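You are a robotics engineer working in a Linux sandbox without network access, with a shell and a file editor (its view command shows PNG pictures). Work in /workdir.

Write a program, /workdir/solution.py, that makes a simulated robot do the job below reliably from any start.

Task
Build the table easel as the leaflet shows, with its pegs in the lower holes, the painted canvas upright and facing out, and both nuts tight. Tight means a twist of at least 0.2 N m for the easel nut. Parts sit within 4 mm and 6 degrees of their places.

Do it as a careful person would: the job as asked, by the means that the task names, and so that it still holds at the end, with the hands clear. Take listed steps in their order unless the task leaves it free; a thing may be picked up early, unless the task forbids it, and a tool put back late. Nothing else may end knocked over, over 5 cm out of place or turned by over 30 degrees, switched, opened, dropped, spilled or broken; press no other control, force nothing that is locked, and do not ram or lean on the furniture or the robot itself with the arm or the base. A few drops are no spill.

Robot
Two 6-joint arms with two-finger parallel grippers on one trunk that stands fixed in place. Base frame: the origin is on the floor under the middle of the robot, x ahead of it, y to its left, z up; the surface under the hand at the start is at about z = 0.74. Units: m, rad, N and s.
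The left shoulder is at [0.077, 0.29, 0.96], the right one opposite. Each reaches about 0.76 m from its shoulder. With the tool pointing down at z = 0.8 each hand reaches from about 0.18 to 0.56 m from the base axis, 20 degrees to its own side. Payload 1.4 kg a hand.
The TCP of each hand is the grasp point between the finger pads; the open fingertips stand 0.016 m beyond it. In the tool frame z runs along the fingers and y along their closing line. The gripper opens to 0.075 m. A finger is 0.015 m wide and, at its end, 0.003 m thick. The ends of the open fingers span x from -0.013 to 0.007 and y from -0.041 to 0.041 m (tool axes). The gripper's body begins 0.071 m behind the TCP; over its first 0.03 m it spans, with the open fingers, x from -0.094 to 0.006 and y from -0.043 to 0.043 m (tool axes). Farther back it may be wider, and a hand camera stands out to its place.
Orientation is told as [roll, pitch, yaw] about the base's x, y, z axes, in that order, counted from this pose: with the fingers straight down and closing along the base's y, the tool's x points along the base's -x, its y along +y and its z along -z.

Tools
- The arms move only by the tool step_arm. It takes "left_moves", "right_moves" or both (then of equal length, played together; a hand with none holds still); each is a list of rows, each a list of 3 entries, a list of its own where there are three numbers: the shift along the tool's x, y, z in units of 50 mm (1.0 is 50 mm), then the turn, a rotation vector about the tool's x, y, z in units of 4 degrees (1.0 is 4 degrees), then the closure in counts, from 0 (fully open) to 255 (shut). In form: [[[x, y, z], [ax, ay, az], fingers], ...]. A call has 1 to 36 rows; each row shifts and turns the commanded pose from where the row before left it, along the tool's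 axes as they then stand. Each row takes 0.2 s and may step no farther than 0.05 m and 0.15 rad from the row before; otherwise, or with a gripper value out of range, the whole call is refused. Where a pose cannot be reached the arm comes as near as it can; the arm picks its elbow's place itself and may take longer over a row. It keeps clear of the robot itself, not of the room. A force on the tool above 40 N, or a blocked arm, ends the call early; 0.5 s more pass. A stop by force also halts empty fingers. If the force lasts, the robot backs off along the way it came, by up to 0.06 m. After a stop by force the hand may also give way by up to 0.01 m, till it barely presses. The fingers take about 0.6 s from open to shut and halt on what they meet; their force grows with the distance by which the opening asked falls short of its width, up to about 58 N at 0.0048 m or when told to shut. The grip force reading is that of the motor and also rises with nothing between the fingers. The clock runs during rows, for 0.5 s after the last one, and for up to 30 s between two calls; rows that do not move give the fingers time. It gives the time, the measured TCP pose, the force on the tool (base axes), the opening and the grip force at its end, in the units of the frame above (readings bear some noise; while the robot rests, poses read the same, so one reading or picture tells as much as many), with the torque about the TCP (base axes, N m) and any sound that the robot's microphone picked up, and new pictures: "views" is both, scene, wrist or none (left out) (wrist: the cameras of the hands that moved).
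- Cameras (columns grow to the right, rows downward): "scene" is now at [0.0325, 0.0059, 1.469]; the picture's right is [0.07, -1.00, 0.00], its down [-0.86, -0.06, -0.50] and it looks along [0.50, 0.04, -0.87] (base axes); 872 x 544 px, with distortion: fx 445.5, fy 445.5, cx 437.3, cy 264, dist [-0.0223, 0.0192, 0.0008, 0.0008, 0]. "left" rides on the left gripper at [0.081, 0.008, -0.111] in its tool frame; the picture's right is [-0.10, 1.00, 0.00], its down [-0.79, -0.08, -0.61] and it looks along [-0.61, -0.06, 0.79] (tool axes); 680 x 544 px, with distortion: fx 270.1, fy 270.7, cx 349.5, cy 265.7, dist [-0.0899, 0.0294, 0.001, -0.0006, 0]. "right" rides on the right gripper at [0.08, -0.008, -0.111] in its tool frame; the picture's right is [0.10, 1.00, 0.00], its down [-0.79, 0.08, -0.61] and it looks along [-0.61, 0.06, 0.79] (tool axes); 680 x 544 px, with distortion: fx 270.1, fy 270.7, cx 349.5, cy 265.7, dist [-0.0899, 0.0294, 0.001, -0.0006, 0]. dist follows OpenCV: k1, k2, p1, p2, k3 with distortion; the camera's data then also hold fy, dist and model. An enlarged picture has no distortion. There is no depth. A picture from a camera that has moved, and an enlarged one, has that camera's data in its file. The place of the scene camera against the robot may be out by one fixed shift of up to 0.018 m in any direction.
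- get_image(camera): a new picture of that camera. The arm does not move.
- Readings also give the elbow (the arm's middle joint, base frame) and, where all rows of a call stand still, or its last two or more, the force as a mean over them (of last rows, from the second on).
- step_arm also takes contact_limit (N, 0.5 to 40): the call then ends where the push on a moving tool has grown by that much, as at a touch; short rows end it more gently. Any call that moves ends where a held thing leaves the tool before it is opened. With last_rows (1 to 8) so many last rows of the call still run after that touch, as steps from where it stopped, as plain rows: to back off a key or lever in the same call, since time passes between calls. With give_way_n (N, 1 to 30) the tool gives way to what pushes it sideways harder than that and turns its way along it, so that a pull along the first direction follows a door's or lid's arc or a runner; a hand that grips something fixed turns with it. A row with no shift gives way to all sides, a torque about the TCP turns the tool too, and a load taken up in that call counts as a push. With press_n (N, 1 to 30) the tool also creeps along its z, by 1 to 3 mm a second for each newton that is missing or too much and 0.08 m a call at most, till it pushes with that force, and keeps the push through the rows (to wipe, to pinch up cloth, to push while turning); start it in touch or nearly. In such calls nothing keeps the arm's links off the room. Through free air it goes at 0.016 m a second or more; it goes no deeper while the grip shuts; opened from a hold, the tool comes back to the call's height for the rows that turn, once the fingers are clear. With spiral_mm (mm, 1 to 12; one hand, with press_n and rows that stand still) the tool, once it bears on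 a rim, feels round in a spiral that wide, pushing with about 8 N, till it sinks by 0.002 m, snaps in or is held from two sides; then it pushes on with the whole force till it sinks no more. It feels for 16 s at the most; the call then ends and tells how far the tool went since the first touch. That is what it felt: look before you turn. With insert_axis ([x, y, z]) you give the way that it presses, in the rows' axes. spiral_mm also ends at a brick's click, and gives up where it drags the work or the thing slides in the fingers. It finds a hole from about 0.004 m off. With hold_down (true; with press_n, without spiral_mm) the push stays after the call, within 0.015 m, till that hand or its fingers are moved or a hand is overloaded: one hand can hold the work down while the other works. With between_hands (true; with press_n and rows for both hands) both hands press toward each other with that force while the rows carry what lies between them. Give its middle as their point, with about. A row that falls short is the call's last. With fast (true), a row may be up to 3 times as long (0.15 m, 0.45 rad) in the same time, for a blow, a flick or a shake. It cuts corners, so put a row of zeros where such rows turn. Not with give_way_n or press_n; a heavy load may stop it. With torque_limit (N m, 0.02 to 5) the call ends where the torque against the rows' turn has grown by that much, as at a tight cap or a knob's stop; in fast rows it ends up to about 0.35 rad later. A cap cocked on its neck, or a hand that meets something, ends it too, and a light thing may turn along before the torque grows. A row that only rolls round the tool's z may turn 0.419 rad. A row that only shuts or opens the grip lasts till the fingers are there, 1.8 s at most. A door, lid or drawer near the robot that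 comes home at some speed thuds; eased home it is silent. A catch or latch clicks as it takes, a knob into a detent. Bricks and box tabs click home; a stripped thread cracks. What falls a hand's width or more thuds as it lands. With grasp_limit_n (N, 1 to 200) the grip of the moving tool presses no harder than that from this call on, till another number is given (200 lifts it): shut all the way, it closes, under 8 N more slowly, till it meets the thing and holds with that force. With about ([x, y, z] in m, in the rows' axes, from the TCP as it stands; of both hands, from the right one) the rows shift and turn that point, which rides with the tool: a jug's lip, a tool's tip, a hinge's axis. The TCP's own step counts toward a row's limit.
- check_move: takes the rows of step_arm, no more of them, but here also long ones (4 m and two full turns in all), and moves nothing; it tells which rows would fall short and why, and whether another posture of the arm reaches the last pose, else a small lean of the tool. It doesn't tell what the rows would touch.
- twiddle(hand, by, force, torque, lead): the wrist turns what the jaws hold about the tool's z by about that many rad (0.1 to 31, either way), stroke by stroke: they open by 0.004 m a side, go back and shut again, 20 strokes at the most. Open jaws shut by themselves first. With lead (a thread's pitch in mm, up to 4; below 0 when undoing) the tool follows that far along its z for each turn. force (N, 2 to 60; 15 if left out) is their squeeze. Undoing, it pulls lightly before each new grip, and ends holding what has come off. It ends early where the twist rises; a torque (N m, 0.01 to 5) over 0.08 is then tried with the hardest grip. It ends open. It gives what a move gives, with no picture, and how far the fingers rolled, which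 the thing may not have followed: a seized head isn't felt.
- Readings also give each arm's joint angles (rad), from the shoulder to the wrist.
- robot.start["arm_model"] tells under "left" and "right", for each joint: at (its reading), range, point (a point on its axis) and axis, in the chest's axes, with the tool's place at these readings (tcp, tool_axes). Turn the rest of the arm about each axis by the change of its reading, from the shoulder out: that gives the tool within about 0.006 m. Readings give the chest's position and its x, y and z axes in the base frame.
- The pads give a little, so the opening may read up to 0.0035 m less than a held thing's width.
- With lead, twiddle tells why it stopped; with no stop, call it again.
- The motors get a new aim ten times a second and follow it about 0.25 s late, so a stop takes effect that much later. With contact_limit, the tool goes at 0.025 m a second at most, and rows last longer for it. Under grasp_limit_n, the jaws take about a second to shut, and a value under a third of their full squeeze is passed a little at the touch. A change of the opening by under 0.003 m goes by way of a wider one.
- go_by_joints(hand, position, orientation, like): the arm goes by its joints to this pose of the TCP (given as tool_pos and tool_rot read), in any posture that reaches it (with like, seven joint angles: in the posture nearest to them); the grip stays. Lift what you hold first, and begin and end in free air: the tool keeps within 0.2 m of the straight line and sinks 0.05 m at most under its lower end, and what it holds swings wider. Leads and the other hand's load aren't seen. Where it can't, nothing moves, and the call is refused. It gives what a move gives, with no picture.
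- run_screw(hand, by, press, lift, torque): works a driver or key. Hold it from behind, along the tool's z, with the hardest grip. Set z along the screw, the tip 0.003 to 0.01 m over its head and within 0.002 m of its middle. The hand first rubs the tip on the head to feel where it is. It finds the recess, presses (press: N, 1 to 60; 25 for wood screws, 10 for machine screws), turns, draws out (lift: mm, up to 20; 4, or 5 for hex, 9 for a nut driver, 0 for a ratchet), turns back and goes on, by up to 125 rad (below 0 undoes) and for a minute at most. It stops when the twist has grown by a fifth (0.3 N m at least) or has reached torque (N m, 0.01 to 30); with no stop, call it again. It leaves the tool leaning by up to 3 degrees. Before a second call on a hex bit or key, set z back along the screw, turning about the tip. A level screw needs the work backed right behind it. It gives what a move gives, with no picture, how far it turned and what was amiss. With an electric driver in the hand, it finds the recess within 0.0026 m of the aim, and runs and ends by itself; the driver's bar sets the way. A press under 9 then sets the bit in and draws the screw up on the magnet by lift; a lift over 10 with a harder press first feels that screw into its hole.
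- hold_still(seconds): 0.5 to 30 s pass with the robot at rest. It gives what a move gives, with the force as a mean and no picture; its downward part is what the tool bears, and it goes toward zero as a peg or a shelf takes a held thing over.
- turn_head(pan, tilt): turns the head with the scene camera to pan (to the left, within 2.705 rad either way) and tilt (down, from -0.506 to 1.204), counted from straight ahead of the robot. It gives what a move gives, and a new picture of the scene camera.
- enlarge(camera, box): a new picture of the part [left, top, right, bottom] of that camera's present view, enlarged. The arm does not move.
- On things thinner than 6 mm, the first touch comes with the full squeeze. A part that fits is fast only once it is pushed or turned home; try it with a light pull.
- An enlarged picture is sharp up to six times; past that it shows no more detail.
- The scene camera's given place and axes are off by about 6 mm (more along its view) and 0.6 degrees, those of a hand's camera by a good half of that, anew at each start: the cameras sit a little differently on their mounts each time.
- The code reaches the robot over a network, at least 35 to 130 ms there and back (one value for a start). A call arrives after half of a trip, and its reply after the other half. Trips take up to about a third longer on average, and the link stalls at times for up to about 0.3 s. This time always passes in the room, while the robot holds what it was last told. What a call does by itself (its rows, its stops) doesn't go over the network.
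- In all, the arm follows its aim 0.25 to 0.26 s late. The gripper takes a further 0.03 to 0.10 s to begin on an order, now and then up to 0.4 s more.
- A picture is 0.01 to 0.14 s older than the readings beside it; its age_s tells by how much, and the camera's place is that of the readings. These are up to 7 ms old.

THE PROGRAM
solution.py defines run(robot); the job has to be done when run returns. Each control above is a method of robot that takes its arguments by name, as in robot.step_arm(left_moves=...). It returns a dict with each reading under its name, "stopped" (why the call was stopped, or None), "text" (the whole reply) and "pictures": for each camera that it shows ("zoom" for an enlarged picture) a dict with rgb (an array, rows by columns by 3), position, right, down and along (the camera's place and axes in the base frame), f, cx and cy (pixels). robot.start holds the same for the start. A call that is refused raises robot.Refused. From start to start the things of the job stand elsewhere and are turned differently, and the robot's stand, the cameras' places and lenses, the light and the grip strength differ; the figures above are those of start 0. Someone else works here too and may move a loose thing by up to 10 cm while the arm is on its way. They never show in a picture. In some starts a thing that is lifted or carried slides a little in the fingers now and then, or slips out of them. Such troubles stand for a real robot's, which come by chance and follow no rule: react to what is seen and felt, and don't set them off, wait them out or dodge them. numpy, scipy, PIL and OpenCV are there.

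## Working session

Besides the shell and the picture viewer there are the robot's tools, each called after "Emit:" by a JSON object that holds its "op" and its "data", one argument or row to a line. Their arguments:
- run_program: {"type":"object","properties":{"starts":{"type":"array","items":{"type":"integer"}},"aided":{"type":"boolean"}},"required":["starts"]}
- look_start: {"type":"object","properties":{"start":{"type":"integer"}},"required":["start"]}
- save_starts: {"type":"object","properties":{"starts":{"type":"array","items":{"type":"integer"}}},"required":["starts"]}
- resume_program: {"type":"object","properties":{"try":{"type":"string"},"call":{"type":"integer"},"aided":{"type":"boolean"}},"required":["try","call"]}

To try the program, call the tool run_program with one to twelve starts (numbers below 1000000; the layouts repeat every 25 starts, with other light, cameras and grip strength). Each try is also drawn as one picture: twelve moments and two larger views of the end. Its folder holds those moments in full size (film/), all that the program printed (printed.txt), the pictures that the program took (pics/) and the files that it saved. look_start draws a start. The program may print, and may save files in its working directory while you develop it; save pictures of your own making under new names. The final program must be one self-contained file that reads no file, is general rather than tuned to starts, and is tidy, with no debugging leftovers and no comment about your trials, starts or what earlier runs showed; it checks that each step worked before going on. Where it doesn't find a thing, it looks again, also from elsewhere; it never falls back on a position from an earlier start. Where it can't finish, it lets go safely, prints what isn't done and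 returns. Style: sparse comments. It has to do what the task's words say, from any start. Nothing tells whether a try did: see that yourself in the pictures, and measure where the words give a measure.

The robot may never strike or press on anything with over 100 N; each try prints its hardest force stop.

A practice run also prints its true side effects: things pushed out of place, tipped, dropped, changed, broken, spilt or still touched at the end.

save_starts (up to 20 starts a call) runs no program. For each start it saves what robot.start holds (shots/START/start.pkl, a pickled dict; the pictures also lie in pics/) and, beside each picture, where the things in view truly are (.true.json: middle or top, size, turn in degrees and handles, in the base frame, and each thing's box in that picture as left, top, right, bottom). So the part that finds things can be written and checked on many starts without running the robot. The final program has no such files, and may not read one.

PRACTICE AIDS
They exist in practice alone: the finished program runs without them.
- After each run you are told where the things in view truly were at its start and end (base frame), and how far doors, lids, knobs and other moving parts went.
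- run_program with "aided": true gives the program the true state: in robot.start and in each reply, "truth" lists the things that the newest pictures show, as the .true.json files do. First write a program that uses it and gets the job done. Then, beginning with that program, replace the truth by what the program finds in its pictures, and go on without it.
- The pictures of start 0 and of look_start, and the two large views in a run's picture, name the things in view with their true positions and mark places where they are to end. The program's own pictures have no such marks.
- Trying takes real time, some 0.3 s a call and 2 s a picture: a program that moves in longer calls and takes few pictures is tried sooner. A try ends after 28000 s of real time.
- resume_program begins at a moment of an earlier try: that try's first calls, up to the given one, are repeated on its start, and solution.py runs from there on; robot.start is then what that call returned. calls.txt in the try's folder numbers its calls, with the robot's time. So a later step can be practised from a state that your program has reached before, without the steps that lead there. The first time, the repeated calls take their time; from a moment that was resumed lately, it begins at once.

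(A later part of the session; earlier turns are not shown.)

```bash
cd /workdir/dev; sed -n 1,300p plan.py
```

```text
import copy
import heapq
import itertools
from bench import *

FINGERTIP = (-0.003, 0, 0.016)
PADDING = np.r_[np.tile((0.016 - FINGER[:, 2]) * 0.035, 2), np.full(len(PALM), 0.004)]
NEVER = math.inf
PIVOT = mm(z=117)
PLATE = (SAME, Shape([(-300, 170, -431, 431, 788, 860)]))


class Grasp:
    """A tool pose T in a part's frame that has the point (mm) between the pads, depth mm along the fingers."""

    def __init__(self, point, close, down, tilt, width, cost=0., depth=16., spare=14.):
        R = np.array([np.cross(close, down), close, down]).T @ ry(math.radians(tilt))
        self.T = pose(R, np.array(point) / 1000 - R @ (FINGERTIP[0], 0, depth / 1000))
        self.width, self.open, self.cost = width / 1000, (width + spare * (width > 0)) / 1000, cost + (tilt / 60) ** 2
        self.final, self.skew, self.slant = self, 0., 0.

    def aslant(self, axis, degrees):
        """This grasp leant about a bar's length, the lower fingertip as high as before; good for a short carry."""
        other = copy.copy(self)
        other.final, other.slant = other, abs(math.radians(degrees))
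        tip = shift(*apply(self.T, FINGERTIP))
        other.T = shift(z=0.3 * self.width * other.slant) @ tip @ pose(rot(math.radians(degrees) * axis)) @ inv(tip) @ self.T
        other.cost = self.cost + 5 * other.slant
        return other

    def askew(self, degrees):
        """This grasp leant about the canvas's top edge: a pinch that lines the canvas up with the pads as it comes free."""
        other = copy.copy(self)
        other.skew = math.radians(degrees)
        other.T = PIVOT @ pose(rx(other.skew)) @ inv(PIVOT) @ self.T
        other.open, other.cost = self.open + 0.008 + 0.02 * other.skew, self.cost + (other.skew / 0.15) ** 2
        return other


def from_above(spots, close, width, low, tilts=(0, 15, 30, 40, 50, 60)):
    return [Grasp((x, y, low + 7 * abs(math.sin(math.radians(a)))), c * close, -EZ, a, width, cost)
            for x, y, cost in spots for c in (1, -1) for a in sorted({s * a for a in tilts for s in (1, -1)})]


def both_sides(spots, y=0.):
    return list(dict.fromkeys((s * x, y, cost) for x, cost in spots for s in (1, -1)))


GRASPS = {
    'rail': from_above(both_sides([(0, 0), (28, 0.2), (88, 0.8)]), EY, 30, 4),
    'foot': from_above([(0, 30, 0), (0, -30, 0.8), (0, -52, 1.2), (0, 96, 0.6)], EX, 32, 4),
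    'ledge': from_above(both_sides([(0, 0), (30, 0.2), (55, 0.4), (68, 0.5), (79, 0.6), (89, 0.8)], -9), EY, 46, 2.5, (0, 15, 30, 40, 46, 50.5, 53)),
    'head': from_above(both_sides([(0, 0), (25, 0.2), (50, 0.5), (74, 0.9)], -8), EY, 44, 4.5),
    'nut': [g for a in np.arange(0, 3.1, np.pi / 12) for g in from_above([(0, 0, 0)], rz(a) @ EY, 25.7, 3.5, (0, 12, 24, 36, 44, 50))],
    'upright': [Grasp((0, 0, z), c * EX, d * EY, a, 18, abs(z - 95) / 100, 7) for z in (75, 95, 120, 145) for c in (1, -1) for d in (1, -1)
                for a in range(-40, 41, 10)]
    + [Grasp((0, 0, z), c * EX, d * EY, 0, 18, 1.5, 12.5) for z in (75, 110, 145) for c in (1, -1) for d in (1, -1)],
    'peg': from_above([(0, -10, 0), (0, -13, 0.2)], EX, 13, -3.2, (0, 15, 25, 35, 42, 50)),
    'canvas': [Grasp((x, 0, 114), c * EY, -EZ, a, 14, abs(x) / 100, 8, 10) for x in (-84, -30, -15, 0, 15, 30, 84) for c in (1, -1)
               for a in range(-70, 71, 10)],
}
ASLANT = {kind: [g.aslant(axis, s * a) for g in GRASPS[kind] for a in angles for s in (1, -1)]
          for kind, axis, angles in (('rail', EX, (8, 15)), ('foot', EY, (8, 15)), ('ledge', EX, (5, 9)), ('head', EX, (7, 13)))}
TWIRLS = [Grasp((0, 0, 3.5 + 7 * abs(math.sin(math.radians(a)))), EY, -EZ, a, 25.7) for a in range(-48, 49, 6)]
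PRESSES = [g for a in np.arange(0, 3.1, np.pi / 6)
           for g in from_above([(0, 60.8, 0), (0, 40, 0.1), (0, 24, 0.3), (0, 92, 0.7), (0, -45, 0.5)], rz(a) @ EY, 0, 18, (0, 15, 30, 45))]
PINCHES = {g: [g.askew(b) for b in (7, 12, 17)] for g in GRASPS['canvas']}
HOOKS = [g.askew(b) for g in GRASPS['canvas'] for b in range(8, 51, 7)]


class Room:
    """What an arm has to keep clear of: solids and, if given, the other arm's balls."""

    def __init__(self, arm, solids, other=None):
        self.arm, self.solids, self.other = arm, list(solids), other

    def gap(self, q, opening, load=None, limit=0.04):
        """The least distance of the arm, and of the balls that it carries, from the room and from itself."""
        arm, own = self.arm, hand_balls(opening)
        own[:, 3] += PADDING
        own = own if load is None else np.vstack([own, load])
        hand = moved(arm.pose(q), own)
        links = moved(arm.base.T, link_balls(arm.side, q)) + (0, 0, 0, 0.006)
        balls = np.vstack([hand, links])
        least = ball_gap(hand, links[:12], clearance(balls, self.solids, limit))
        if hand[:, 0].min() < 0.26:
            least = clearance(np.vstack([moved(fk(arm.side, q - arm.zero.q), own), links[10:]]), [PLATE], least, 0)
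        return least if self.other is None else ball_gap(balls, self.other, least + 0.008) - 0.008

    def cost(self, T, opening, load=None, least=0.0012):
        """How awkward a tool pose is."""
        q = self.arm.solve(T, 0.035)
        if q is None:
            return NEVER
        gap = self.gap(q, opening, load, 0.004)
        if gap < least:
            return NEVER
        margin = min((q - LOW).min(), (HIGH - q).min(), (q[2] + 1.33) * 0.4)
        return 0.04 / margin + max(0, 0.003 - gap) * 300

    def way_out(self, T, opening, load=None, far=0.045, ways=None):
        """A pose that the tool can back off to in a straight line, or None."""
        for way in ways or (unit(EZ - T[:3, 2]), EZ, -T[:3, 2], unit(0.4 * EZ - T[:3, 2] * (1, 1, 0))):
            if all(self.cost(shift(*way * far * k) @ T, opening, load, least) < NEVER for k, least in ((1, 0.0035), (0.6, 0.001), (0.3, 0.001))):
                return shift(*way * far) @ T
        return None

    def route(self, start, goal, opening, load=None):
        """Joint angles that lead from start to goal with room to spare, or None."""
        ends = [(q, self.gap(q, opening, load)) for q in (start, goal)]
        for room, tries in ((0.028, 60), (0.016, 200), (0.009, 500)):
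            def spare(q):
                need = min([room] + [g - max(0.001, 0.3 * g) + 140 * room ** 2 * np.abs(q - end) @ LEVER for end, g in ends])
                return self.gap(q, opening, load, 0.07) - need

            if found := self.explore(start, goal, spare, tries):
                return found
        return None

    def explore(self, start, goal, spare, tries):
        """Grows a tree of moves from either end, first straight back and up, till the two meet."""
        def free(a, b):
            length, at = np.abs(b - a) @ LEVER, 0.
            while at < length:
                room = spare(a + (b - a) * at / length)
                if room < 0:
                    return False
                at += max(room, 0.004) + 0.004
            return True

        if free(start, goal):
            return [start, goal]
        rng = np.random.default_rng(tries)
        trees = [[(start, None)], [(goal, None)]]
        low, high = np.maximum(LOW + 0.1, (-1.7, -0.9, -1.2, -2.6, -9, -9)), np.minimum(HIGH - 0.1, (1.7, 1.2, 9, 9, 9, 9))
        for k in range(tries):
            grown, other = trees[k % 2], trees[1 - k % 2]
            near = grown[-1] if k < 16 else grown[rng.integers(len(grown))]
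            T = self.arm.pose(near[0])
            if k < 16 or k % 8 < 2:
                aim = self.arm.solve(shift(*0.05 * unit(EZ - T[:3, 2] + rng.normal(0, 0.4, 3))) @ T)
            else:
                aim = near[0] + rng.normal(0, 0.25, 6) + (0, -0.25, 0, 0, 0, 0) if k % 8 < 6 else rng.uniform(low, high)
            if aim is None:
                continue
            aim = np.clip(aim, np.minimum(low, grown[0][0]), np.maximum(high, grown[0][0]))
            near = min(grown, key=lambda n: np.abs(n[0] - aim) @ LEVER)
            aim = near[0] + (aim - near[0]) * min(1, 0.3 / (np.abs(aim - near[0]) @ LEVER + 1e-9))
            if spare(aim) < 0 or not free(near[0], aim):
                continue
            grown.append((aim, near))
            meet = min(other, key=lambda n: np.abs(n[0] - aim) @ LEVER)
            if all(spare(aim + (meet[0] - aim) * t) > 0 for t in (0.5, 0.25, 0.75)) and free(aim, meet[0]):
                halves = [[], []]
                for half, node in ((halves[k % 2], grown[-1]), (halves[1 - k % 2], meet)):
                    while node:
                        half.append(node[0])
                        node = node[1]
                return self.shortened(halves[0][::-1] + halves[1], free)
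        return None

    @staticmethod
    def shortened(path, free):
        for _ in range(3):
            dense = [q for a, b in zip(path, path[1:]) for q in (a, (2 * a + b) / 3, (a + 2 * b) / 3)] + path[-1:]
            path, k = dense[:1], 0
            while k < len(dense) - 1:
                k = next((j for j in range(len(dense) - 1, k + 1, -1) if free(dense[k], dense[j])), k + 1)
                path.append(dense[k])
            path = path[::-1]
        return path[::-1]


def carried(kind, T):
    """The balls of a part that the tool holds at T in the part's frame."""
    return moved(inv(T), SKIN[kind])


FEET = [mm(x, -60.8) for x in (60, -60)]
FLOOR = SOCKET @ mm(z=4.6)
MIDDLE = mm(0, -60.8) @ FLOOR
TILT = 0.075
HALF_TURN = pose(rz(np.pi))


class Slot:
    """A part's place T in the easel's frame, the slots that it goes on, and the shifts (mm, own axes) by which it comes there.

    The part meets them at its point key, mouth mm before it is home."""

    def __init__(self, kind, T, shifts, on=(), key=(0, 0, 0), mouth=0., span=0.1, turns=(SAME,)):
        self.kind, self.T, self.shifts, self.on, self.turns, self.part = kind, T, [mm(*s) for s in shifts], on, turns, None
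        self.key, self.mouth, self.span = mm(*key) @ pose(rx(np.pi / 2 * (kind == 'peg'))), mouth / 1000, span

    def cost(self, room, easel, T, opening):
        """How awkward it is to put the part in with the tool at T in its frame."""
        W = easel @ self.T
        far = -math.copysign(0.06, T[0, 3])
        tilted = [shift(far, 0, self.mouth + 0.004) @ pose(ry(math.copysign(TILT, far))) @ shift(-far)] * (len(self.on) == 2)
        if any(room.arm.solve(W @ s @ T, 0.035) is None for s in self.shifts + tilted + [SAME]):
            return NEVER
        room = Room(room.arm, room.solids + [(W, SHAPES[self.kind])], room.other)
        cost = room.cost(W @ T, opening)
        if cost == NEVER or room.way_out(W @ T, opening, far=0.03) is None:
            return NEVER
        room.solids.pop()
        return max([cost] + [room.cost(W @ s @ T, opening - 0.008) for s in self.shifts])

    def best_turn(self, room, easel, T, opening):
        return min(self.turns, key=lambda turn: self.cost(room, easel, turn @ T, opening))


class Thread(Slot):
    """A nut's place, which the tool has to be able to turn around."""

    def arc(self, room, W, T, opening):
        """The angles about the axis of W, from high to low, between which the tool can turn at T in that frame."""
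        step = math.radians(10)
        fine = [all(room.cost(W @ mm(z=z) @ pose(rz(k * step)) @ T, opening, least=0.002) < NEVER for z in (12, 0)) for k in range(36)]
        run, best = 0, (0, 0)
        for k, ok in enumerate(fine + fine):
            run = (run + 1) * ok
            best = max(best, (min(run, 21), k))
        return best[1] * step, (best[1] - max(0, best[0] - 1)) * step

    def cost(self, room, easel, T, opening):
        high, low = self.arc(room, easel @ self.T, T, opening)
        return 2 / (high - low) if high - low > 0.8 else NEVER

    def best_turn(self, room, easel, T, opening):
        return pose(rz(self.arc(room, easel @ self.T, T, opening)[0] - 0.1))


def easel_slots():
    """The steps of the leaflet."""
    either, rolls = (SAME, HALF_TURN), [pose(ry(a)) for a in np.radians(np.arange(-75, 46, 15))]
    rail = Slot('rail', SAME, [(0, 0, 30)], turns=either)
    feet = [Slot('foot', T, [(0, 0, 36), (0, 0, 18)], [rail], (0, 60.8, 9), 9, 0.11) for T in FEET]
    uprights = [Slot('upright', f.T @ FLOOR, [(0, 0, 48), (0, 0, 25)], [f], (0, 0, 0), 27.7, 0.1, either) for f in feet]
    pegs = [Slot('peg', u.T @ mm(0, -6, 62), [(0, -32, 0), (0, -14, 0)], [u], (0, 12, 0), 13, 0.07, rolls) for u in uprights]
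    ledge = Slot('ledge', MIDDLE @ mm(z=68.5), [(0, 0, z) for z in (178, 150, 120, 90, 60, 30)], uprights, (0, 0, 0), 143.8, 0.17)
    canvas = Slot('canvas', MIDDLE @ mm(0, -13, 82.5), [(0, -16, 24), (0, -6, 12)], [ledge], (0, 0, 0), 8, 0.2)
    head = Slot('head', MIDDLE @ mm(z=212.3), [(0, 0, 40), (0, 0, 18)], uprights, (0, 0, 0), 20.7, 0.16)
    nuts = [Thread('nut', u.T @ mm(z=226.4), [(0, 0, 26)], [u], (0, 0, 0), 6.6, 0.07) for u in uprights]
    return [rail, *feet, *uprights, *pegs, ledge, canvas, head, *nuts]


SITE = Shape([(-118, 118, -143, 68, 0, 60)])
RESTING = {'head': mm(z=2.6) @ pose(rx(-0.2)), 'peg': mm(z=6.5), 'upright': mm(z=6) @ LYING}


DRAGS = {'rail': [(88, 0, 18), (-88, 0, 18)], 'foot': [(0, -53, 18), (0, 100, 18)], 'ledge': [(87, -7, 13.8), (-87, -7, 13.8)],
         'head': [(74, -8, 13.8), (-74, -8, 13.8)], 'nut': [(0, 0, 14)]}


def fingertip(arm, at, slant):
    """The pose in which shut fingers, slanted away from the shoulder, touch a point from above."""
    swing, pitch, roll = slant
    R = rz(math.atan2(at[1] - 0.3 * arm.side, at[0] - 0.06) + swing) @ ry(-pitch) @ rz(roll) @ DOWN
    tips = moved(pose(R), hand_balls(0)[:2 * len(FINGER)])
    tips = tips[:, :3] - np.outer(tips[:, 3], EZ)
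    return pose(R, at - tips[tips[:, 2].argmin()])


def trailed(W, shape, spot, step):
    """A part's pose after a spot on it has been drawn a short way, its far end trailing."""
    at = apply(W, spot)
    bar = (at - apply(W, shape.centre))[:2] * 2.3
    turn = (bar[0] * step[1] - bar[1] * step[0]) / (bar @ bar) if bar @ bar > 0.002 else 0
    return shift(*at + step) @ pose(rz(turn)) @ shift(*-at) @ W


def slid(B, x, far):
    """The poses of the canvas's board while the canvas is pulled some way, x from its middle; below 0, it is pushed."""
    step, way = far / 7, [B]
    aside = 0.25 * max(step, 0) * np.sign(x)
    for _ in range(7):
        way.append(way[-1] @ shift(aside, 0.03 - step) @ pose(rz(-(x * step + 0.088 * aside) / 0.163 ** 2)) @ shift(y=-0.03))
    return way


def cover(T, points):
    """The chart's cells under the outline of some points."""
    hull = cv2.convexHull(((apply(T, points)[:, :2] - Chart.LOW) / Chart.CELL)[:, ::-1].astype(np.int32))
    return cv2.fillConvexPoly(np.zeros(Chart.SIZE, np.uint8), hull, 1) > 0


def depth(mask):
    return cv2.distanceTransform(mask.astype(np.uint8), cv2.DIST_L2, 3) * Chart.CELL


class Planner(Bench):
    """Chooses the easel's site, grasps, and places to put things down."""

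    def __init__(self, robot):
        super().__init__(robot)
        self.slots, self.site, self.failures, self.moves = easel_slots(), None, collections.Counter(), collections.Counter()

    @property
    def easel(self):
```

```bash
cd /workdir/dev; sed -n 300,560p plan.py; cat harness.py fake.py
```

```text
    def easel(self):
        return self.slots[0].part.world if self.slots[0].part else self.site

    def solids(self, but=()):
        return [t.solid for t in self.things if t not in but] + self.fixtures

    def room(self, arm, but=()):
        return Room(arm, self.solids(list(but) + [arm.held]), self.other(arm).balls())

    def loose(self, kind=None):
        built = [s.part for s in self.slots] + self.boards
        return [t for t in self.things if t not in built and kind in (None, t.kind)]

    def built_before(self, slot, easel):
        solids = [(easel @ s.T, SHAPES[s.kind]) for s in self.slots[:self.slots.index(slot)]]
        return solids + [t.solid for t in self.boards + self.loose('canvas') * (slot.kind != 'canvas')] + self.fixtures

    def endings(self, slot, easel, beside=()):
        """The cost of putting a slot's part in, for each arm and grasp that can."""
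        found = {}
        for arm in self.arms:
            room = Room(arm, self.built_before(slot, easel) + [t.solid for t in beside])
            costs = {}
            for grasp in GRASPS[slot.kind]:
                key = round(grasp.T[2, 0], 3) if slot.kind == 'nut' else grasp
                if key not in costs:
                    costs[key] = min(slot.cost(room, easel, turn @ grasp.T, grasp.open - 0.004) for turn in slot.turns)
                if costs[key] < NEVER:
                    found[arm, grasp] = costs[key] + grasp.cost
        return found

    def holds(self, kind, W, pairs, but=(), enough=999, more=()):
        """The cost of taking a part from W, or of putting it there, for those of the arms and grasps that can."""
        found, around = {}, self.solids(but) + list(more)
        for arm in self.arms:
            grasps = [g for a, final in pairs if a is arm for g in [final] + PINCHES.get(final, [])]
            tools = W @ np.reshape([g.T for g in grasps], (-1, 4, 4))
            room = Room(arm, around + [(W, SHAPES[kind])])
            for k in np.flatnonzero((strain(arm.side, inv(arm.base.T) @ tools, 0.02) < NEVER) & (tools[:, 2, 2] < -0.2)):
                grasp, T = grasps[k], tools[k]
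                cost = room.cost(T, grasp.open)
                if cost < NEVER and room.way_out(T, grasp.open) is not None and self.lift(Room(arm, around), kind, W, grasp) is not None:
                    found[arm, grasp] = cost + grasp.cost - grasp.final.cost + self.failures[arm, grasp.final]
                    if len(found) >= enough:
                        return found
        return found

    @staticmethod
    def lift(room, kind, W, grasp):
        """Where the tool can go with a part that it has gripped at W, or None."""
        T = W @ grasp.T
        if kind == 'canvas':
            return next((up for up in [shift(z=0.042) @ T] if room.cost(up, grasp.width) < NEVER), None)
        for way in (EZ, unit(2 * EZ - T[:3, 2] * (1, 1, 0)), unit(EZ - 2 * T[:3, 2] * (1, 1, 0))):
            if all(room.cost(shift(*way * far) @ T, grasp.width, carried(kind, grasp.T), least) < NEVER
                   for far, least in ((0.035, 0.003), (0.018, -0.002))):
                return shift(*way * 0.035) @ T
        return None

    def levels(self):
        """The heights of the table and of the boards, each with the distance of the chart's cells from its rim."""
        on_boards = [cover(b.world, b.shape.points) for b in self.boards]
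        X = self.table.place(np.indices(Chart.SIZE).transpose(1, 2, 0))
        table = self.clear & ~on_boards[0] & ~on_boards[1] & (X[..., 0] > self.edge + 0.012)
        return [(TABLE, depth(table))] + [(TABLE + 0.006, depth(on)) for on in on_boards]

    def choose_site(self):
        """A place on the bare table where one arm has the easel's back and the other its front within easy reach."""
        inside, best = self.levels()[0][1], (NEVER, None)
        soles = np.vstack([apply(T, SKIN['foot'][::4, :3]) for T in FEET] + [SKIN['rail'][::4, :3] * 0.9])
        for turn, x, y in itertools.product(range(0, 36, 5), np.arange(0.41, 0.56, 0.01), np.arange(-0.12, 0.18, 0.01)):
            site = pose(rz(math.radians(turn)), (x, y, TABLE))
            room = inside[self.table.cells(apply(site, soles))].min()
            cost = ((x - 0.435) / 0.04) ** 2 + ((y - 0.11) / 0.09) ** 2 + ((turn - 14 - 100 * y) / 9) ** 2
            cost += 0.04 / (min(room, 0.035) + 1e-4) + 100 * (room < 0.012)
            if cost < best[0]:
                best = min(best, (cost + 0.5 * len(self.blockers(site)), site), key=lambda b: b[0])
        return best[1]

    def places(self, part, outside):
        """Poses at which a part would lie flat and free, each with the room around it; outside the site, or else near it."""
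        shape, chart = part.shape, self.table
        taken = cover(self.easel, SITE.points) & outside
        for thing in self.things:
            for hull in thing.shape.hulls[thing in self.boards:] if thing is not part else ():
                taken |= cover(thing.world, hull)
        rest = RESTING.get(part.kind, SAME)
        rest = shift(*-apply(rest, shape.centre) * (1, 1, 0)) @ rest
        outline = apply(rest, SKIN[part.kind][::3, :3])
        grid = np.stack(np.meshgrid(np.arange(0.24, 0.67, 0.01), np.arange(-0.58, 0.6, 0.01), [0]), -1).reshape(-1, 3)
        grid = grid + self.chance.uniform(-0.005, 0.005, 3) * (1, 1, 0)
        apart, found = depth(~taken), []
        for z, inside in self.levels():
            spots = grid[np.minimum(inside, apart)[chart.cells(grid)] > 0.016]
            spots = spots[outside | (np.linalg.norm((spots - self.easel[:3, 3])[:, :2], axis=1) < 0.2)]
            for yaw in np.radians(np.arange(0, 360, 15) + self.chance.uniform(0, 15)) if len(spots) else ():
                at = chart.cells(spots[:, None] + outline @ rz(yaw).T)
                room = np.minimum(inside[at].min(1) + 0.004, apart[at].min(1))
                found += [(r, pose(rz(yaw), p + z * EZ) @ rest) for p, r in zip(spots, room) if r > 0.01]
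        return list({(*np.round(W[:2, 3] / 0.03), round(yaw_of(W), 1)): (room, W) for room, W in sorted(found, key=lambda f: f[0])}.values())

    def stopover(self, part, starts, endings):
        """The cheapest way from a start to an ending by one or two places to put the part down: its cost and first leg; or None."""
        places = self.places(part, True) if starts else []
        if not places:
            return None
        outside, places = len(places), places + self.places(part, False)
        banned = np.where((np.arange(len(places)) < outside) | (not self.to_come(part)), 0, NEVER).astype(np.float32)
        grasps = list(dict.fromkeys(GRASPS[part.kind] + [grasp for _, grasp in starts]))
        pairs, tools = list(itertools.product(self.arms, grasps)), np.array([grasp.T for grasp in grasps])
        link = np.array([np.concatenate([strain(a.side, inv(a.base.T) @ W @ tools) for a in self.arms]) for _, W in places], np.float32)
        heights, flat = np.array([W[2, 3] - TABLE for _, W in places]), pose(places[0][1][:3, :3])
        lowest = [(moved(flat @ grasp.T, hand_balls(grasp.open)) @ (0, 0, 1, -1) - PADDING).min() for _, grasp in pairs]
        link[heights[:, None] + lowest < 0.0012] = NEVER
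        apart = np.array([gap(W, part.world) for _, W in places])
        lying = (1.2 + 0.008 / np.array([room for room, _ in places]) + apart[:, 0] + 5 * (apart < (0.025, 0.3)).all(1)).astype(np.float32)
        first, last = (np.array([costs.get(pair, NEVER) for pair in pairs], np.float32) for costs in (starts, endings))
        own = np.array([grasp.cost + self.failures[arm, grasp] for arm, grasp in pairs], np.float32)
        later, sound = self.to_come(part), set()
        for stops in (1, 2):
            for _ in range(250):
                value, hops = last + own * 0.01, []
                for hop in range(stops):
                    useful = np.flatnonzero(value < NEVER)
                    onward = np.c_[link[:, useful] + value[useful], np.full(len(link), NEVER, np.float32)]
                    there = link + (lying + (0 if hop else banned) + onward.min(1) + 1.5 / ((onward < NEVER).sum(1, dtype=np.float32) + 0.1))[:, None]
                    hops.append((there.argmin(0), np.r_[useful, 0][onward.argmin(1)]))
                    value = there.min(0) + own
                k = (value + first).argmin()
                cost, legs = value[k] + first[k], []
                if cost == NEVER:
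                    break
                for place_for, pair_for in hops[::-1]:
                    legs += [(place_for[k], k), (place_for[k], pair_for[place_for[k]])]
                    k = legs[-1][1]
                for leg in set(legs) - sound:
                    if self.holds(part.kind, places[leg[0]][1], [pairs[leg[1]]], [part], more=later if leg[0] < outside else ()):
                        sound.add(leg)
                    else:
                        link[leg] = NEVER
                        lying[leg[0]] += 0.25
                        own[leg[1]] += 0.05
                if sound >= set(legs):
                    return cost, *pairs[legs[0][1]], places[legs[0][0]][1]
        return None

    def meeting(self, part, starts, endings):
        """The cheapest way from a start to an ending by a hand-over: its cost, the giver, both grasps and the part's pose; or None."""
        spots = np.random.default_rng(0).uniform((0.26, -0.25, 0.79, -2.4, -0.4), (0.5, 0.2, 1.0, -0.7, 0.4), (400, 5))
        poses = np.array([pose(rz(yaw) @ rx(lean), (x, y, z)) for x, y, z, yaw, lean in spots])
        around, options = self.solids([part]), []
        poses = poses[[clearance(moved(W, SKIN[part.kind]), around) > 0.03 for W in poses]]
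        for (giver, first), (taker, last) in itertools.product(sorted(starts, key=starts.get)[:60], endings):
            if taker is not giver and ball_gap(moved(first.final.T, hand_balls(0.03)), moved(last.T, hand_balls(0.04)), 0.04) > 0.03:
                strains = sum(strain(a.side, inv(a.base.T) @ poses @ g.T, 0.15) for a, g in ((giver, first.final), (taker, last)))
                cost = starts[giver, first] + first.final.cost + endings[taker, last] + self.failures[taker, last] + 1
                options += [(cost + strains[k], giver, first, last, poses[k]) for k in np.argsort(strains)[:12] if strains[k] < NEVER]
        for cost, giver, first, last, W in sorted(options, key=lambda o: o[0])[:400]:
            taker, q = self.other(giver), giver.solve(W @ first.final.T)
            if q is None or Room(giver, around).gap(q, 0.03) < 0.02:
                continue
            room = Room(taker, around + [(W, part.shape)], giver.balls(q, 0.03))
            if room.cost(W @ last.T, last.open) < NEVER and room.way_out(W @ last.T, last.open, far=0.06) is not None:
                if Room(giver, room.solids, taker.balls(taker.solve(W @ last.T), 0.03)).way_out(W @ first.final.T, 0.03) is not None:
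                    return cost, giver, first, last, W
        return None

    def ease(self, canvas, W, endings):
        """The cost of getting the canvas from W into a grasp that can put it in, with a hand-over if need be."""
        starts = self.starts(canvas, W)
        return min((cost + min(endings.get((arm, grasp.final), NEVER), 5) for (arm, grasp), cost in starts.items()), default=99)

    def draw_way(self, canvas, endings):
        """An arm, a hook on the canvas and the poses along which they slide its board for a better reach, if that is worth it; or None.

        The board has to end near its place: a long pull at one end is followed by a push at the other, which turns it further."""
        board = self.boards[1]
        strayed = np.greater(gap(self.board_home, board.world), (0.041, 0.46)).any()
        best = (NEVER if strayed else self.ease(canvas, canvas.world, endings) - 1.5, None)
        hooks = self.holds('canvas', canvas.world, list(itertools.product(self.arms, HOOKS)), [canvas]) if best[0] > 1.7 else {}
        places = {key: apply(inv(board.world) @ canvas.world @ key[1].T, FINGERTIP)[0] for key in hooks}
        built, skin = [s.part.solid for s in self.slots if s.part], SKIN[board.kind] + (0, 0, 0.006, 0)
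        beside = [t.solid for t in self.loose() if t not in self.riders(board)]
        drawn = -offset(self.board_home, board.world)[1]
        strokes = [(far, 0) for far in (-0.012, -0.022, -0.032, -0.044) if drawn + far > 0.005]
        strokes += [(far, min(0, 0.0321 - drawn - far)) for far in (0.01, 0.02, 0.03, 0.046, 0.06) if not strayed]
        for x, (far, back) in itertools.product((-0.084, 0, 0.084), strokes):
            way = slid(board.world, x, far)
            end = slid(way[-1], -x, back)[-1]
            away = gap(self.board_home, end)
            least = 0.7 + 12 * away[0] + 1.2 * (back < -0.003) + 100 * np.greater(away, (0.036, 0.42)).any()
            if least > best[0] or (back < 0 and not x) or min(clearance(moved(B, skin), built) for B in (way[-1], end)) < 0.004:
                continue
            last = way[-1] @ inv(board.world) @ canvas.world @ mm(y=-15 * np.sign(far))
            for arm, hook in sorted((k for k in hooks if abs(places[k] - x) < 0.02), key=hooks.get):
                if Room(arm, built).cost(last @ hook.T, hook.open) < NEVER:
                    cost = least - 0.7 + self.ease(canvas, end @ inv(board.world) @ canvas.world, endings)
                    best = min(best, (cost + (clearance(moved(way[-1], skin), beside) < 0.001), (arm, hook, way)), key=lambda b: b[0])
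                    break
        return best[1]

    def riders(self, board):
        return [t for t in self.loose() if (np.abs(apply(inv(board.world), t.middle)) < board.shape.high)[:2].all()]

    def to_come(self, part):
        """The parts of the easel that will stand by the time this part is wanted."""
        slot = self.slot_for(part)
        return [(self.easel @ s.T, SHAPES[s.kind]) for s in self.slots[:self.slots.index(slot)] if s.part is None]

    def slot_for(self, part):
        return next(s for s in self.slots if s.kind == part.kind and s.part is None)

    def starts(self, part, W=None, enough=999, more=()):
        """The grasps in which a part can be taken where it lies; aslant only where few others can."""
        found = {}
        for grasps in (GRASPS[part.kind], ASLANT.get(part.kind, [])):
            if len(found) < min(enough, 4):
                found |= self.holds(part.kind, part.world if W is None else W, [(a, g) for a in self.arms for g in grasps], [part], enough, more)
        return found

    def drag_way(self, part):
        """An arm, and the tool poses and part poses along which a fingertip draws a part to where it can be gripped; or None."""
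        around, skin = self.solids([part]), SKIN[part.kind] + (0, 0, 0.003, 0)
        least = min(0.002, clearance(moved(part.world, skin), around) - 0.001)
        inside = depth(self.clear | (depth(~cover(part.world, part.shape.points)) < 0.012))
        slants = np.radians(list(itertools.product((0, 15, -15, 30, -30, 45, -45), (30, 42, 52, 60, 66), (0, 50, -50, 90, -90))))
        steps = 0.02 * np.array([rz(a) @ EX for a in np.arange(12) * np.pi / 6])
        queue, done, order = [], set(), itertools.count()

        def cost(arm, W, spot, slant):
            return Room(arm, around + [(W, part.shape)]).cost(fingertip(arm, apply(W, spot) + 0.006 * EZ, slant), 0)

        for arm, spot in itertools.product(self.arms, np.array(DRAGS.get(part.kind, [])) / 1000):
            costs = np.array([cost(arm, part.world, spot, s) + 0.3 * s[1] for s in slants])
            for k in np.argsort(costs)[:5]:
                start = fingertip(arm, apply(part.world, spot) + 0.006 * EZ, slants[k])
                if costs[k] < NEVER and Room(arm, self.solids()).way_out(start, 0) is not None:
                    heapq.heappush(queue, (0.02 * costs[k], next(order), 0.02 * costs[k], arm, spot, k, [part.world]))
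        while queue and len(done) < 900:
            _, _, far, arm, spot, k, way = heapq.heappop(queue)
            W, at = way[-1], apply(way[-1], spot)
            cell = (arm, *spot, *np.round(at[:2] / 0.018), round(yaw_of(W) / 0.2))
            if cell in done or cost(arm, W, spot, slants[k]) == NEVER:
                continue
            done.add(cell)
            turned = [shift(*at) @ pose(rz(a)) @ shift(*-at) @ W for a in (0, 0.12, -0.12)]
            if len(way) > 2 and all(len(self.starts(part, T, 3)) > 2 for T in turned + way[-2:-1]):
                return arm, [fingertip(arm, apply(T, spot), slants[k]) for T in way], way
            for step in steps:
                T = trailed(trailed(W, part.shape, spot, step / 2), part.shape, spot, step / 2)
                balls = moved(T, skin)
                room = clearance(balls, around, 0.012)
                if room > least and inside[self.table.cells(balls)].min() > 0.004:
                    more = far + 0.032 - room + (0.4 * np.linalg.norm(apply(way[-2], spot) - at + step) if len(way) > 1 else 0)
                    more += 8 * max(0, (apply(W, part.shape.centre) - at) @ step)
                    ahead = math.hypot(*(at + step - (0.4, 0.1 * arm.side, 0))[:2])
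                    heapq.heappush(queue, (more + 0.8 * ahead, next(order), more, arm, spot, k, way + [T]))
        return None

    def blockers(self, easel):
        return [t for t in self.loose() if t.kind != 'rail' and clearance(moved(t.world, SKIN[t.kind]) + (0, 0, 0.01, 0), [(easel, SITE)]) < 0]
import resource,pickle,glob,os,time,traceback,json
from job import *
import util
np.set_printoptions(precision=4,suppress=True,linewidth=190)
T0=time.time();LIMIT=[3600]
def fmt(w):
    if isinstance(w,np.ndarray) and w.shape==(6,): return '[%.1f %.1f %.1f|%.1f %.1f %.1f]'%(*(w[:3]*1e3),*np.degrees(w[3:]))
    if isinstance(w,(float,np.floating)): return '%.4g'%w
    return str(w)
class Dev(Job):
    def __init__(s,robot):
        s.n=0;s.t=0;s.pic=0;s.last=None;s.tr=[];super().__init__(robot)
    def note(s,*w,f='log.txt'):
        open(f,'a').write('%d %.0fs '%(s.n,s.t)+' '.join(map(fmt,w))+'\n')
        if f=='log.txt':s.note(*w,f='all.txt')
    def report(s,t):pass
    def call(s,control,**k):
        if time.time()-T0>LIMIT[0]:s.note('REAL TIME UP');raise KeyboardInterrupt
        r=super().call(control,**k);s.n+=1;s.t=r.get('time_s',s.t)
        if r.get('stopped'):s.note('STOPPED',control,r['stopped'])
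        if 'left_tool_pos' in r:
            s.reply={k:v for k,v in r.items() if k!='pictures'}
            extra=[l for l in r['text'].split('\n') if any(w in l.lower() for w in('sound','click','thud','crack','heard'))]
            if extra:s.note('SOUND',extra)
            open('replies.txt','a').write(f'--- {s.n} {control}\n'+r['text']+'\n')
        return r
    def trace(s,view,group,fit):
        if s.last is not view:s.pic+=1;s.tr=[];s.last=view
        s.tr.append(fit.trace);r=group[0]
        if fit.count:s.note('  pic',s.pic,'+'.join(t.kind for t in group[:2])+('..' if len(group)>2 else ''),'OK' if fit.good else 'BAD','n%d q%.2f c%.1f'%(fit.count,fit.quality,fit.cost),offset(fit.prior,fit.W),f='all.txt')
        os.makedirs('ov',exist_ok=True);im=util.overlay(view,s.tr)
        cv2.imwrite('ov/%03d.jpg'%s.pic,im[:,:,::-1],[1,85])
    def __getstate__(s):
        return {k:v for k,v in s.__dict__.items() if k not in('robot','last','tr')}|dict(last=None,tr=[])
    def mark(s,name):
        s.note('MARK',name,time.strftime('%H:%M:%S'),'cpu %.0f rss %d'%(time.process_time(),resource.getrusage(0).ru_maxrss/1024));c=s.__class__;s.__class__=Dev;pickle.dump(s,open('ck_%d.pkl'%s.n,'wb'));s.__class__=c
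        open('/workdir/runs/marks.txt','a').write(json.dumps([os.getcwd(),s.n,s.t,name,s.arms[0].read.tolist(),s.arms[1].read.tolist()])+'\n')
        if name==s.stop:raise KeyboardInterrupt
def refresh(j):
    for o,n in zip(j.slots,easel_slots()):
        o.__class__=n.__class__;o.__dict__.update({k:v for k,v in n.__dict__.items() if k not in('part','on')})
    for a in j.arms:a.angles=getattr(a,'angles',None) or j.reply[a.name+'_joint angles']
    for t in j.things:t.shape=SHAPES[t.kind]
    j.failures=collections.Counter();j.tried=None;j.moves=collections.Counter();j.deadline=3000
    j.shown=getattr(j,'shown',set());j.chance=getattr(j,'chance',None) or np.random.default_rng(0)
    j.board_home=getattr(j,'board_home',j.boards[1].world.copy())
    if isinstance(j.threaded,tuple):j.threaded=j.threaded[1]
def start(robot,cls=Dev,stop=None):
    if robot.start.get('time_s',1)==0: j=cls(robot)
    else:
        q=np.r_[read_joints(robot.start,'left'),read_joints(robot.start,'right')];st=os.getcwd().split('_start')[-1].split('_')[0]
        M=[m for m in map(json.loads,open('/workdir/runs/marks.txt')) if m[0].split('_start')[-1].split('_')[0]==st and os.path.exists(f'{m[0]}/ck_{m[1]}.pkl')]
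        d,n=min(M[::-1],key=lambda m:np.abs(np.r_[m[4],m[5]]-q).max()+1e-4*abs(m[2]-robot.start.get('time_s',m[2])))[:2]
        j=pickle.load(open(f'{d}/ck_{n}.pkl','rb'));j.__class__=cls;j.robot=robot;refresh(j);j.note('RESUMED',d,n)
    j.stop=stop;t0=time.time()
    try:j.build();j.note('ASTRAY',j.astray())
    except KeyboardInterrupt:pass
    except Exception:
        j.note(traceback.format_exc());print(traceback.format_exc()[-200:]);j.stop=None;j.mark('failed')
        try:j.give_up();j.note('GAVE UP')
        except KeyboardInterrupt:pass
    print('end',j.n,'%.0f s sim, %.0f s real'%(j.t,time.time()-t0))
    return j
import sys;sys.path.insert(0,'/workdir/dev')
from ck import *
import traceback
class FA(Arm):
    def error(s,q,b=0):return np.zeros(6)
    def anchor(s,again=False):s.command=s.read
    def load(s,q):return np.zeros(6)
    def put(s,q,f=None):
        s.read=q;s.slack=np.zeros(6);s.refresh();s.bench.n+=1
        if f is not None and not s.held:s.opening=(1-f/255)*WIDEST
        if s.bench.n>3000:raise Overtime('calls')
    def follow(s,path,free=True,fingers=None,**k):s.put(path[-1],fingers)
    def push(s,poses,*a):s.put(s.path(poses)[-1])
    def grip(s,o,force=0):s.opening=o or (s.width+.001 if s.held else s.bench.want)
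class OK:good=True;quality=1;count=100
class Fake(Job):
    n=0;want=.03;log=None
    def note(s,*w):
        if w[0] in('aside','drag','fetch','TROUBLE','leant'):s.log.append(' '.join(map(fmt,w[:4] if w[0]!='TROUBLE' else w)))
        if w[0]=='twirl':s.log.append('twirl '+w[1])
        if w[0]=='aside' and w[4]:s.log[-1]+=' slant'
    def report(s,t):s.log.append('<'+' '.join('%s:%d'%(f.name,f.lineno) for f in traceback.extract_tb(t.__traceback__)[2:])+'>')
    def glance(s,arm,first=None):return {first:OK}
    def close_look(s,*a):pass
    def feel(s,arm):pass
    def held_flat(s,*a):pass
    def review(s):
        s.unsure=False
        for a in s.arms:s.park(a)
    def hunt(s,*a):pass
    def relocate(s):return True
    def watch(s,eyes,parts,K,span):s.shown|=set(parts);return set(parts),set()
    def vantage(s,*a):return None
    def surround(s,arm,part,grasp,goal,above):s.want=grasp.width;super().surround(arm,part,grasp,goal,above)
    def run_down(s,arm,nut,span):
        s.log.append('span %.1f'%span);nut.T=inv(nut.parent.world)@s.aim();arm.follow(arm.path(s.stroke(0,-span,0)))
    def height(s,*a):return 0
    def regrip(s,arm,nut,a,f):arm.follow(arm.path(s.stroke(a,a,0)))
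    def twist(s,arm,g):return True
def fake(n,rng=None):
    if isinstance(n,tuple):b=ck(*n);b.__class__=Fake;del b.note;b.n=0
    else:b=mock(n,Fake);b.site=b.choose_site()
    for a in b.arms:a.read=a.q;a.__class__=FA;a.refresh()
    b.log=[];return b
if __name__=='__main__':
    for n in eval(sys.argv[1]):
        t0=time.time();b=fake(n)
        try:b.build();r='OK'
        except (Trouble,Overtime) as e:r='FAIL '+str(e);cv2.imwrite('/tmp/f_%s.png'%(n if isinstance(n,int) else n[0]),show(b,n))
        L=[l for l in b.log if not l.startswith('fetch') or float(l.split()[3])>3 or 'canvas' in l]
        print(n,r,'%.0fs'%(time.time()-t0),'%.2f %.2f %.0f'%(*b.site[:2,3],math.degrees(yaw_of(b.site))),'|'.join(k+('*%d'%c if c>1 else '') for k,c in [(k,len(list(g))) for k,g in itertools.groupby(L)]).replace('left','L').replace('right ','R ').replace('aside','as'),flush=True)
```

```bash
cd /workdir/dev; export OMP_NUM_THREADS=1 OPENBLAS_NUM_THREADS=1; for d in ../runs/042_start*; do echo $d $(grep MARK $d/log.txt | tail -1) $(ls $d/ov | wc -l); done; (timeout 200 python fake.py "[1]" > /tmp/f1.txt 2>&1 &) ; timeout 200 python fake.py "[3]"; cat /tmp/f1.txt; cat build.py
```

```text
../runs/042_start100 649 1085s MARK failed 11:25:19 cpu 152 rss 339 150
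../runs/042_start102 1459 1830s MARK trouble 11:52:02 cpu 151 rss 285 432
../runs/042_start104 915 1458s MARK failed 11:32:29 cpu 139 rss 289 257
../runs/042_start106 1198 1852s MARK holds nut 11:52:43 cpu 137 rss 277 237
../runs/042_start108 711 1059s MARK failed 11:21:53 cpu 89 rss 227 187
../runs/042_start110 836 1456s MARK failed 11:23:04 cpu 172 rss 285 117
../runs/042_start111 615 975s MARK failed 11:17:33 cpu 85 rss 284 157
../runs/042_start113 1125 1861s MARK finished 11:44:54 cpu 149 rss 277 241
../runs/042_start116 451 733s MARK failed 11:12:49 cpu 82 rss 308 124
../runs/042_start117 546 800s MARK failed 11:14:51 cpu 83 rss 281 141
../runs/042_start120 1032 1674s MARK finished 11:38:32 cpu 113 rss 285 214
../runs/042_start122 872 1400s MARK failed 11:30:35 cpu 96 rss 227 206
3 FAIL the nut does not take the thread 71s 0.43 0.11 25 as foot L 4.34|as foot L 2.877|drag nut L 3|as nut L 3.866|as rail L 3.689 slant|as ledge L 4.322|fetch canvas L 2.305|<lay_nut:470>|TROUBLE the nut does not take the thread|<lay_nut:470>|TROUBLE the nut does not take the thread|<lay_nut:470>|TROUBLE the nut does not take the thread|<lay_nut:470>|TROUBLE the nut does not take the thread|<lay_nut:470>|TROUBLE the nut does not take the thread|<lay_nut:470>|TROUBLE the nut does not take the thread|<lay_nut:470>|TROUBLE the nut does not take the thread|<lay_nut:470>|TROUBLE the nut does not take the thread
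1 FAIL the nut does not take the thread 53s 0.43 0.08 20 as head R 3.532|as foot L 8.619 slant|as foot L 2.832|as peg R 2.06|fetch canvas R 2.819|leant 12 6.3 0.5|<lay_nut:470>|TROUBLE the nut does not take the thread|<lay_nut:470>|TROUBLE the nut does not take the thread|<lay_nut:470>|TROUBLE the nut does not take the thread|<lay_nut:470>|TROUBLE the nut does not take the thread|<lay_nut:470>|TROUBLE the nut does not take the thread|<lay_nut:470>|TROUBLE the nut does not take the thread|<lay_nut:470>|TROUBLE the nut does not take the thread|<lay_nut:470>|TROUBLE the nut does not take the thread
import re,ast,sys
FILES='kin geom parts body belief vision find arm bench plan handle job'.split()
TITLES=dict(kin='Poses and the arms\' kinematics',geom='Solids',parts='The parts, in mm',body='The arms as balls',belief='What is known of where things are',
 vision='Fitting edges to pictures',find='Finding loose parts',arm='Moving an arm',bench='The workplace',plan='Planning',handle='Handling parts',job='The job')
out=[];imports=set()
for f in FILES:
    s=open(f'/workdir/dev/{f}.py').read();L=[]
    s=re.sub(r'    def (note|mark|trace)\(self[^\n]*\n        pass\n\n','',s)
    for l in s.split('\n'):
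        if re.match(r'(from \w+ import \*)',l):continue
        if re.match(r'(import|from) ',l):imports.add(l);continue
        if re.match(r'\s+self\.(note|mark|trace)\(',l):continue
        if l.endswith('#dev'):continue
        L.append(l)
    s='\n'.join(L).strip('\n')
    out.append('# '+TITLES[f]+'\n'+('\n\n' if re.match('def |class ',s) else '\n')+s+'\n')
std=sorted(i for i in imports if i.split()[1] in('math','copy','heapq','itertools','collections','contextlib','functools'))
rest=sorted(imports-set(std),key=lambda i:(i.startswith('from'),i))
head='''"""Builds the table easel.

The parts' edges are fitted to the pictures, and one Kalman filter keeps track of the parts, the cameras and the arms' errors.
Each part is fetched in a grasp that can put it in, lined up by sight, felt into place and looked at once it is let go."""
'''
src=head+'\n'.join(std)+'\n\n'+'\n'.join(rest)+'\n\n\n'+'\n\n'.join(out)
tree=ast.parse(src)
open(sys.argv[1] if len(sys.argv)>1 else '/workdir/built.py','w').write(src)
# unused names
words=re.findall(r'\w+',src)
import collections;C=collections.Counter(words)
tops=collections.Counter()
for n in tree.body:
    if isinstance(n,(ast.FunctionDef,ast.ClassDef)):tops[n.name]+=1
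    if isinstance(n,ast.Assign):
        for t in ast.walk(n.targets[0]):
            if isinstance(t,ast.Name):tops[t.id]+=1
print('twice',[k for k,v in tops.items() if v>1],'unused',[k for k in tops if C[k]<2])
for n in ast.walk(tree):
    if isinstance(n,ast.FunctionDef):
        if C[n.name]<2:print('unused def',n.name)
        st={t.id for t in ast.walk(n) if isinstance(t,ast.Name) and isinstance(t.ctx,ast.Store)}|{a.arg for a in n.args.args};ld={t.id for t in ast.walk(n) if isinstance(t,ast.Name) and isinstance(t.ctx,ast.Load)}
        if st-ld-{'_','self'}:print('unused in',n.name,st-ld-{'_','self'})
    if isinstance(n,ast.Attribute) and isinstance(n.ctx,ast.Store) and len(re.findall(r'\.%s\b'%n.attr,src))<2:print('attr',n.attr)
print(len(src.split('\n')),'lines',max(map(len,src.split('\n'))),'wide')
```

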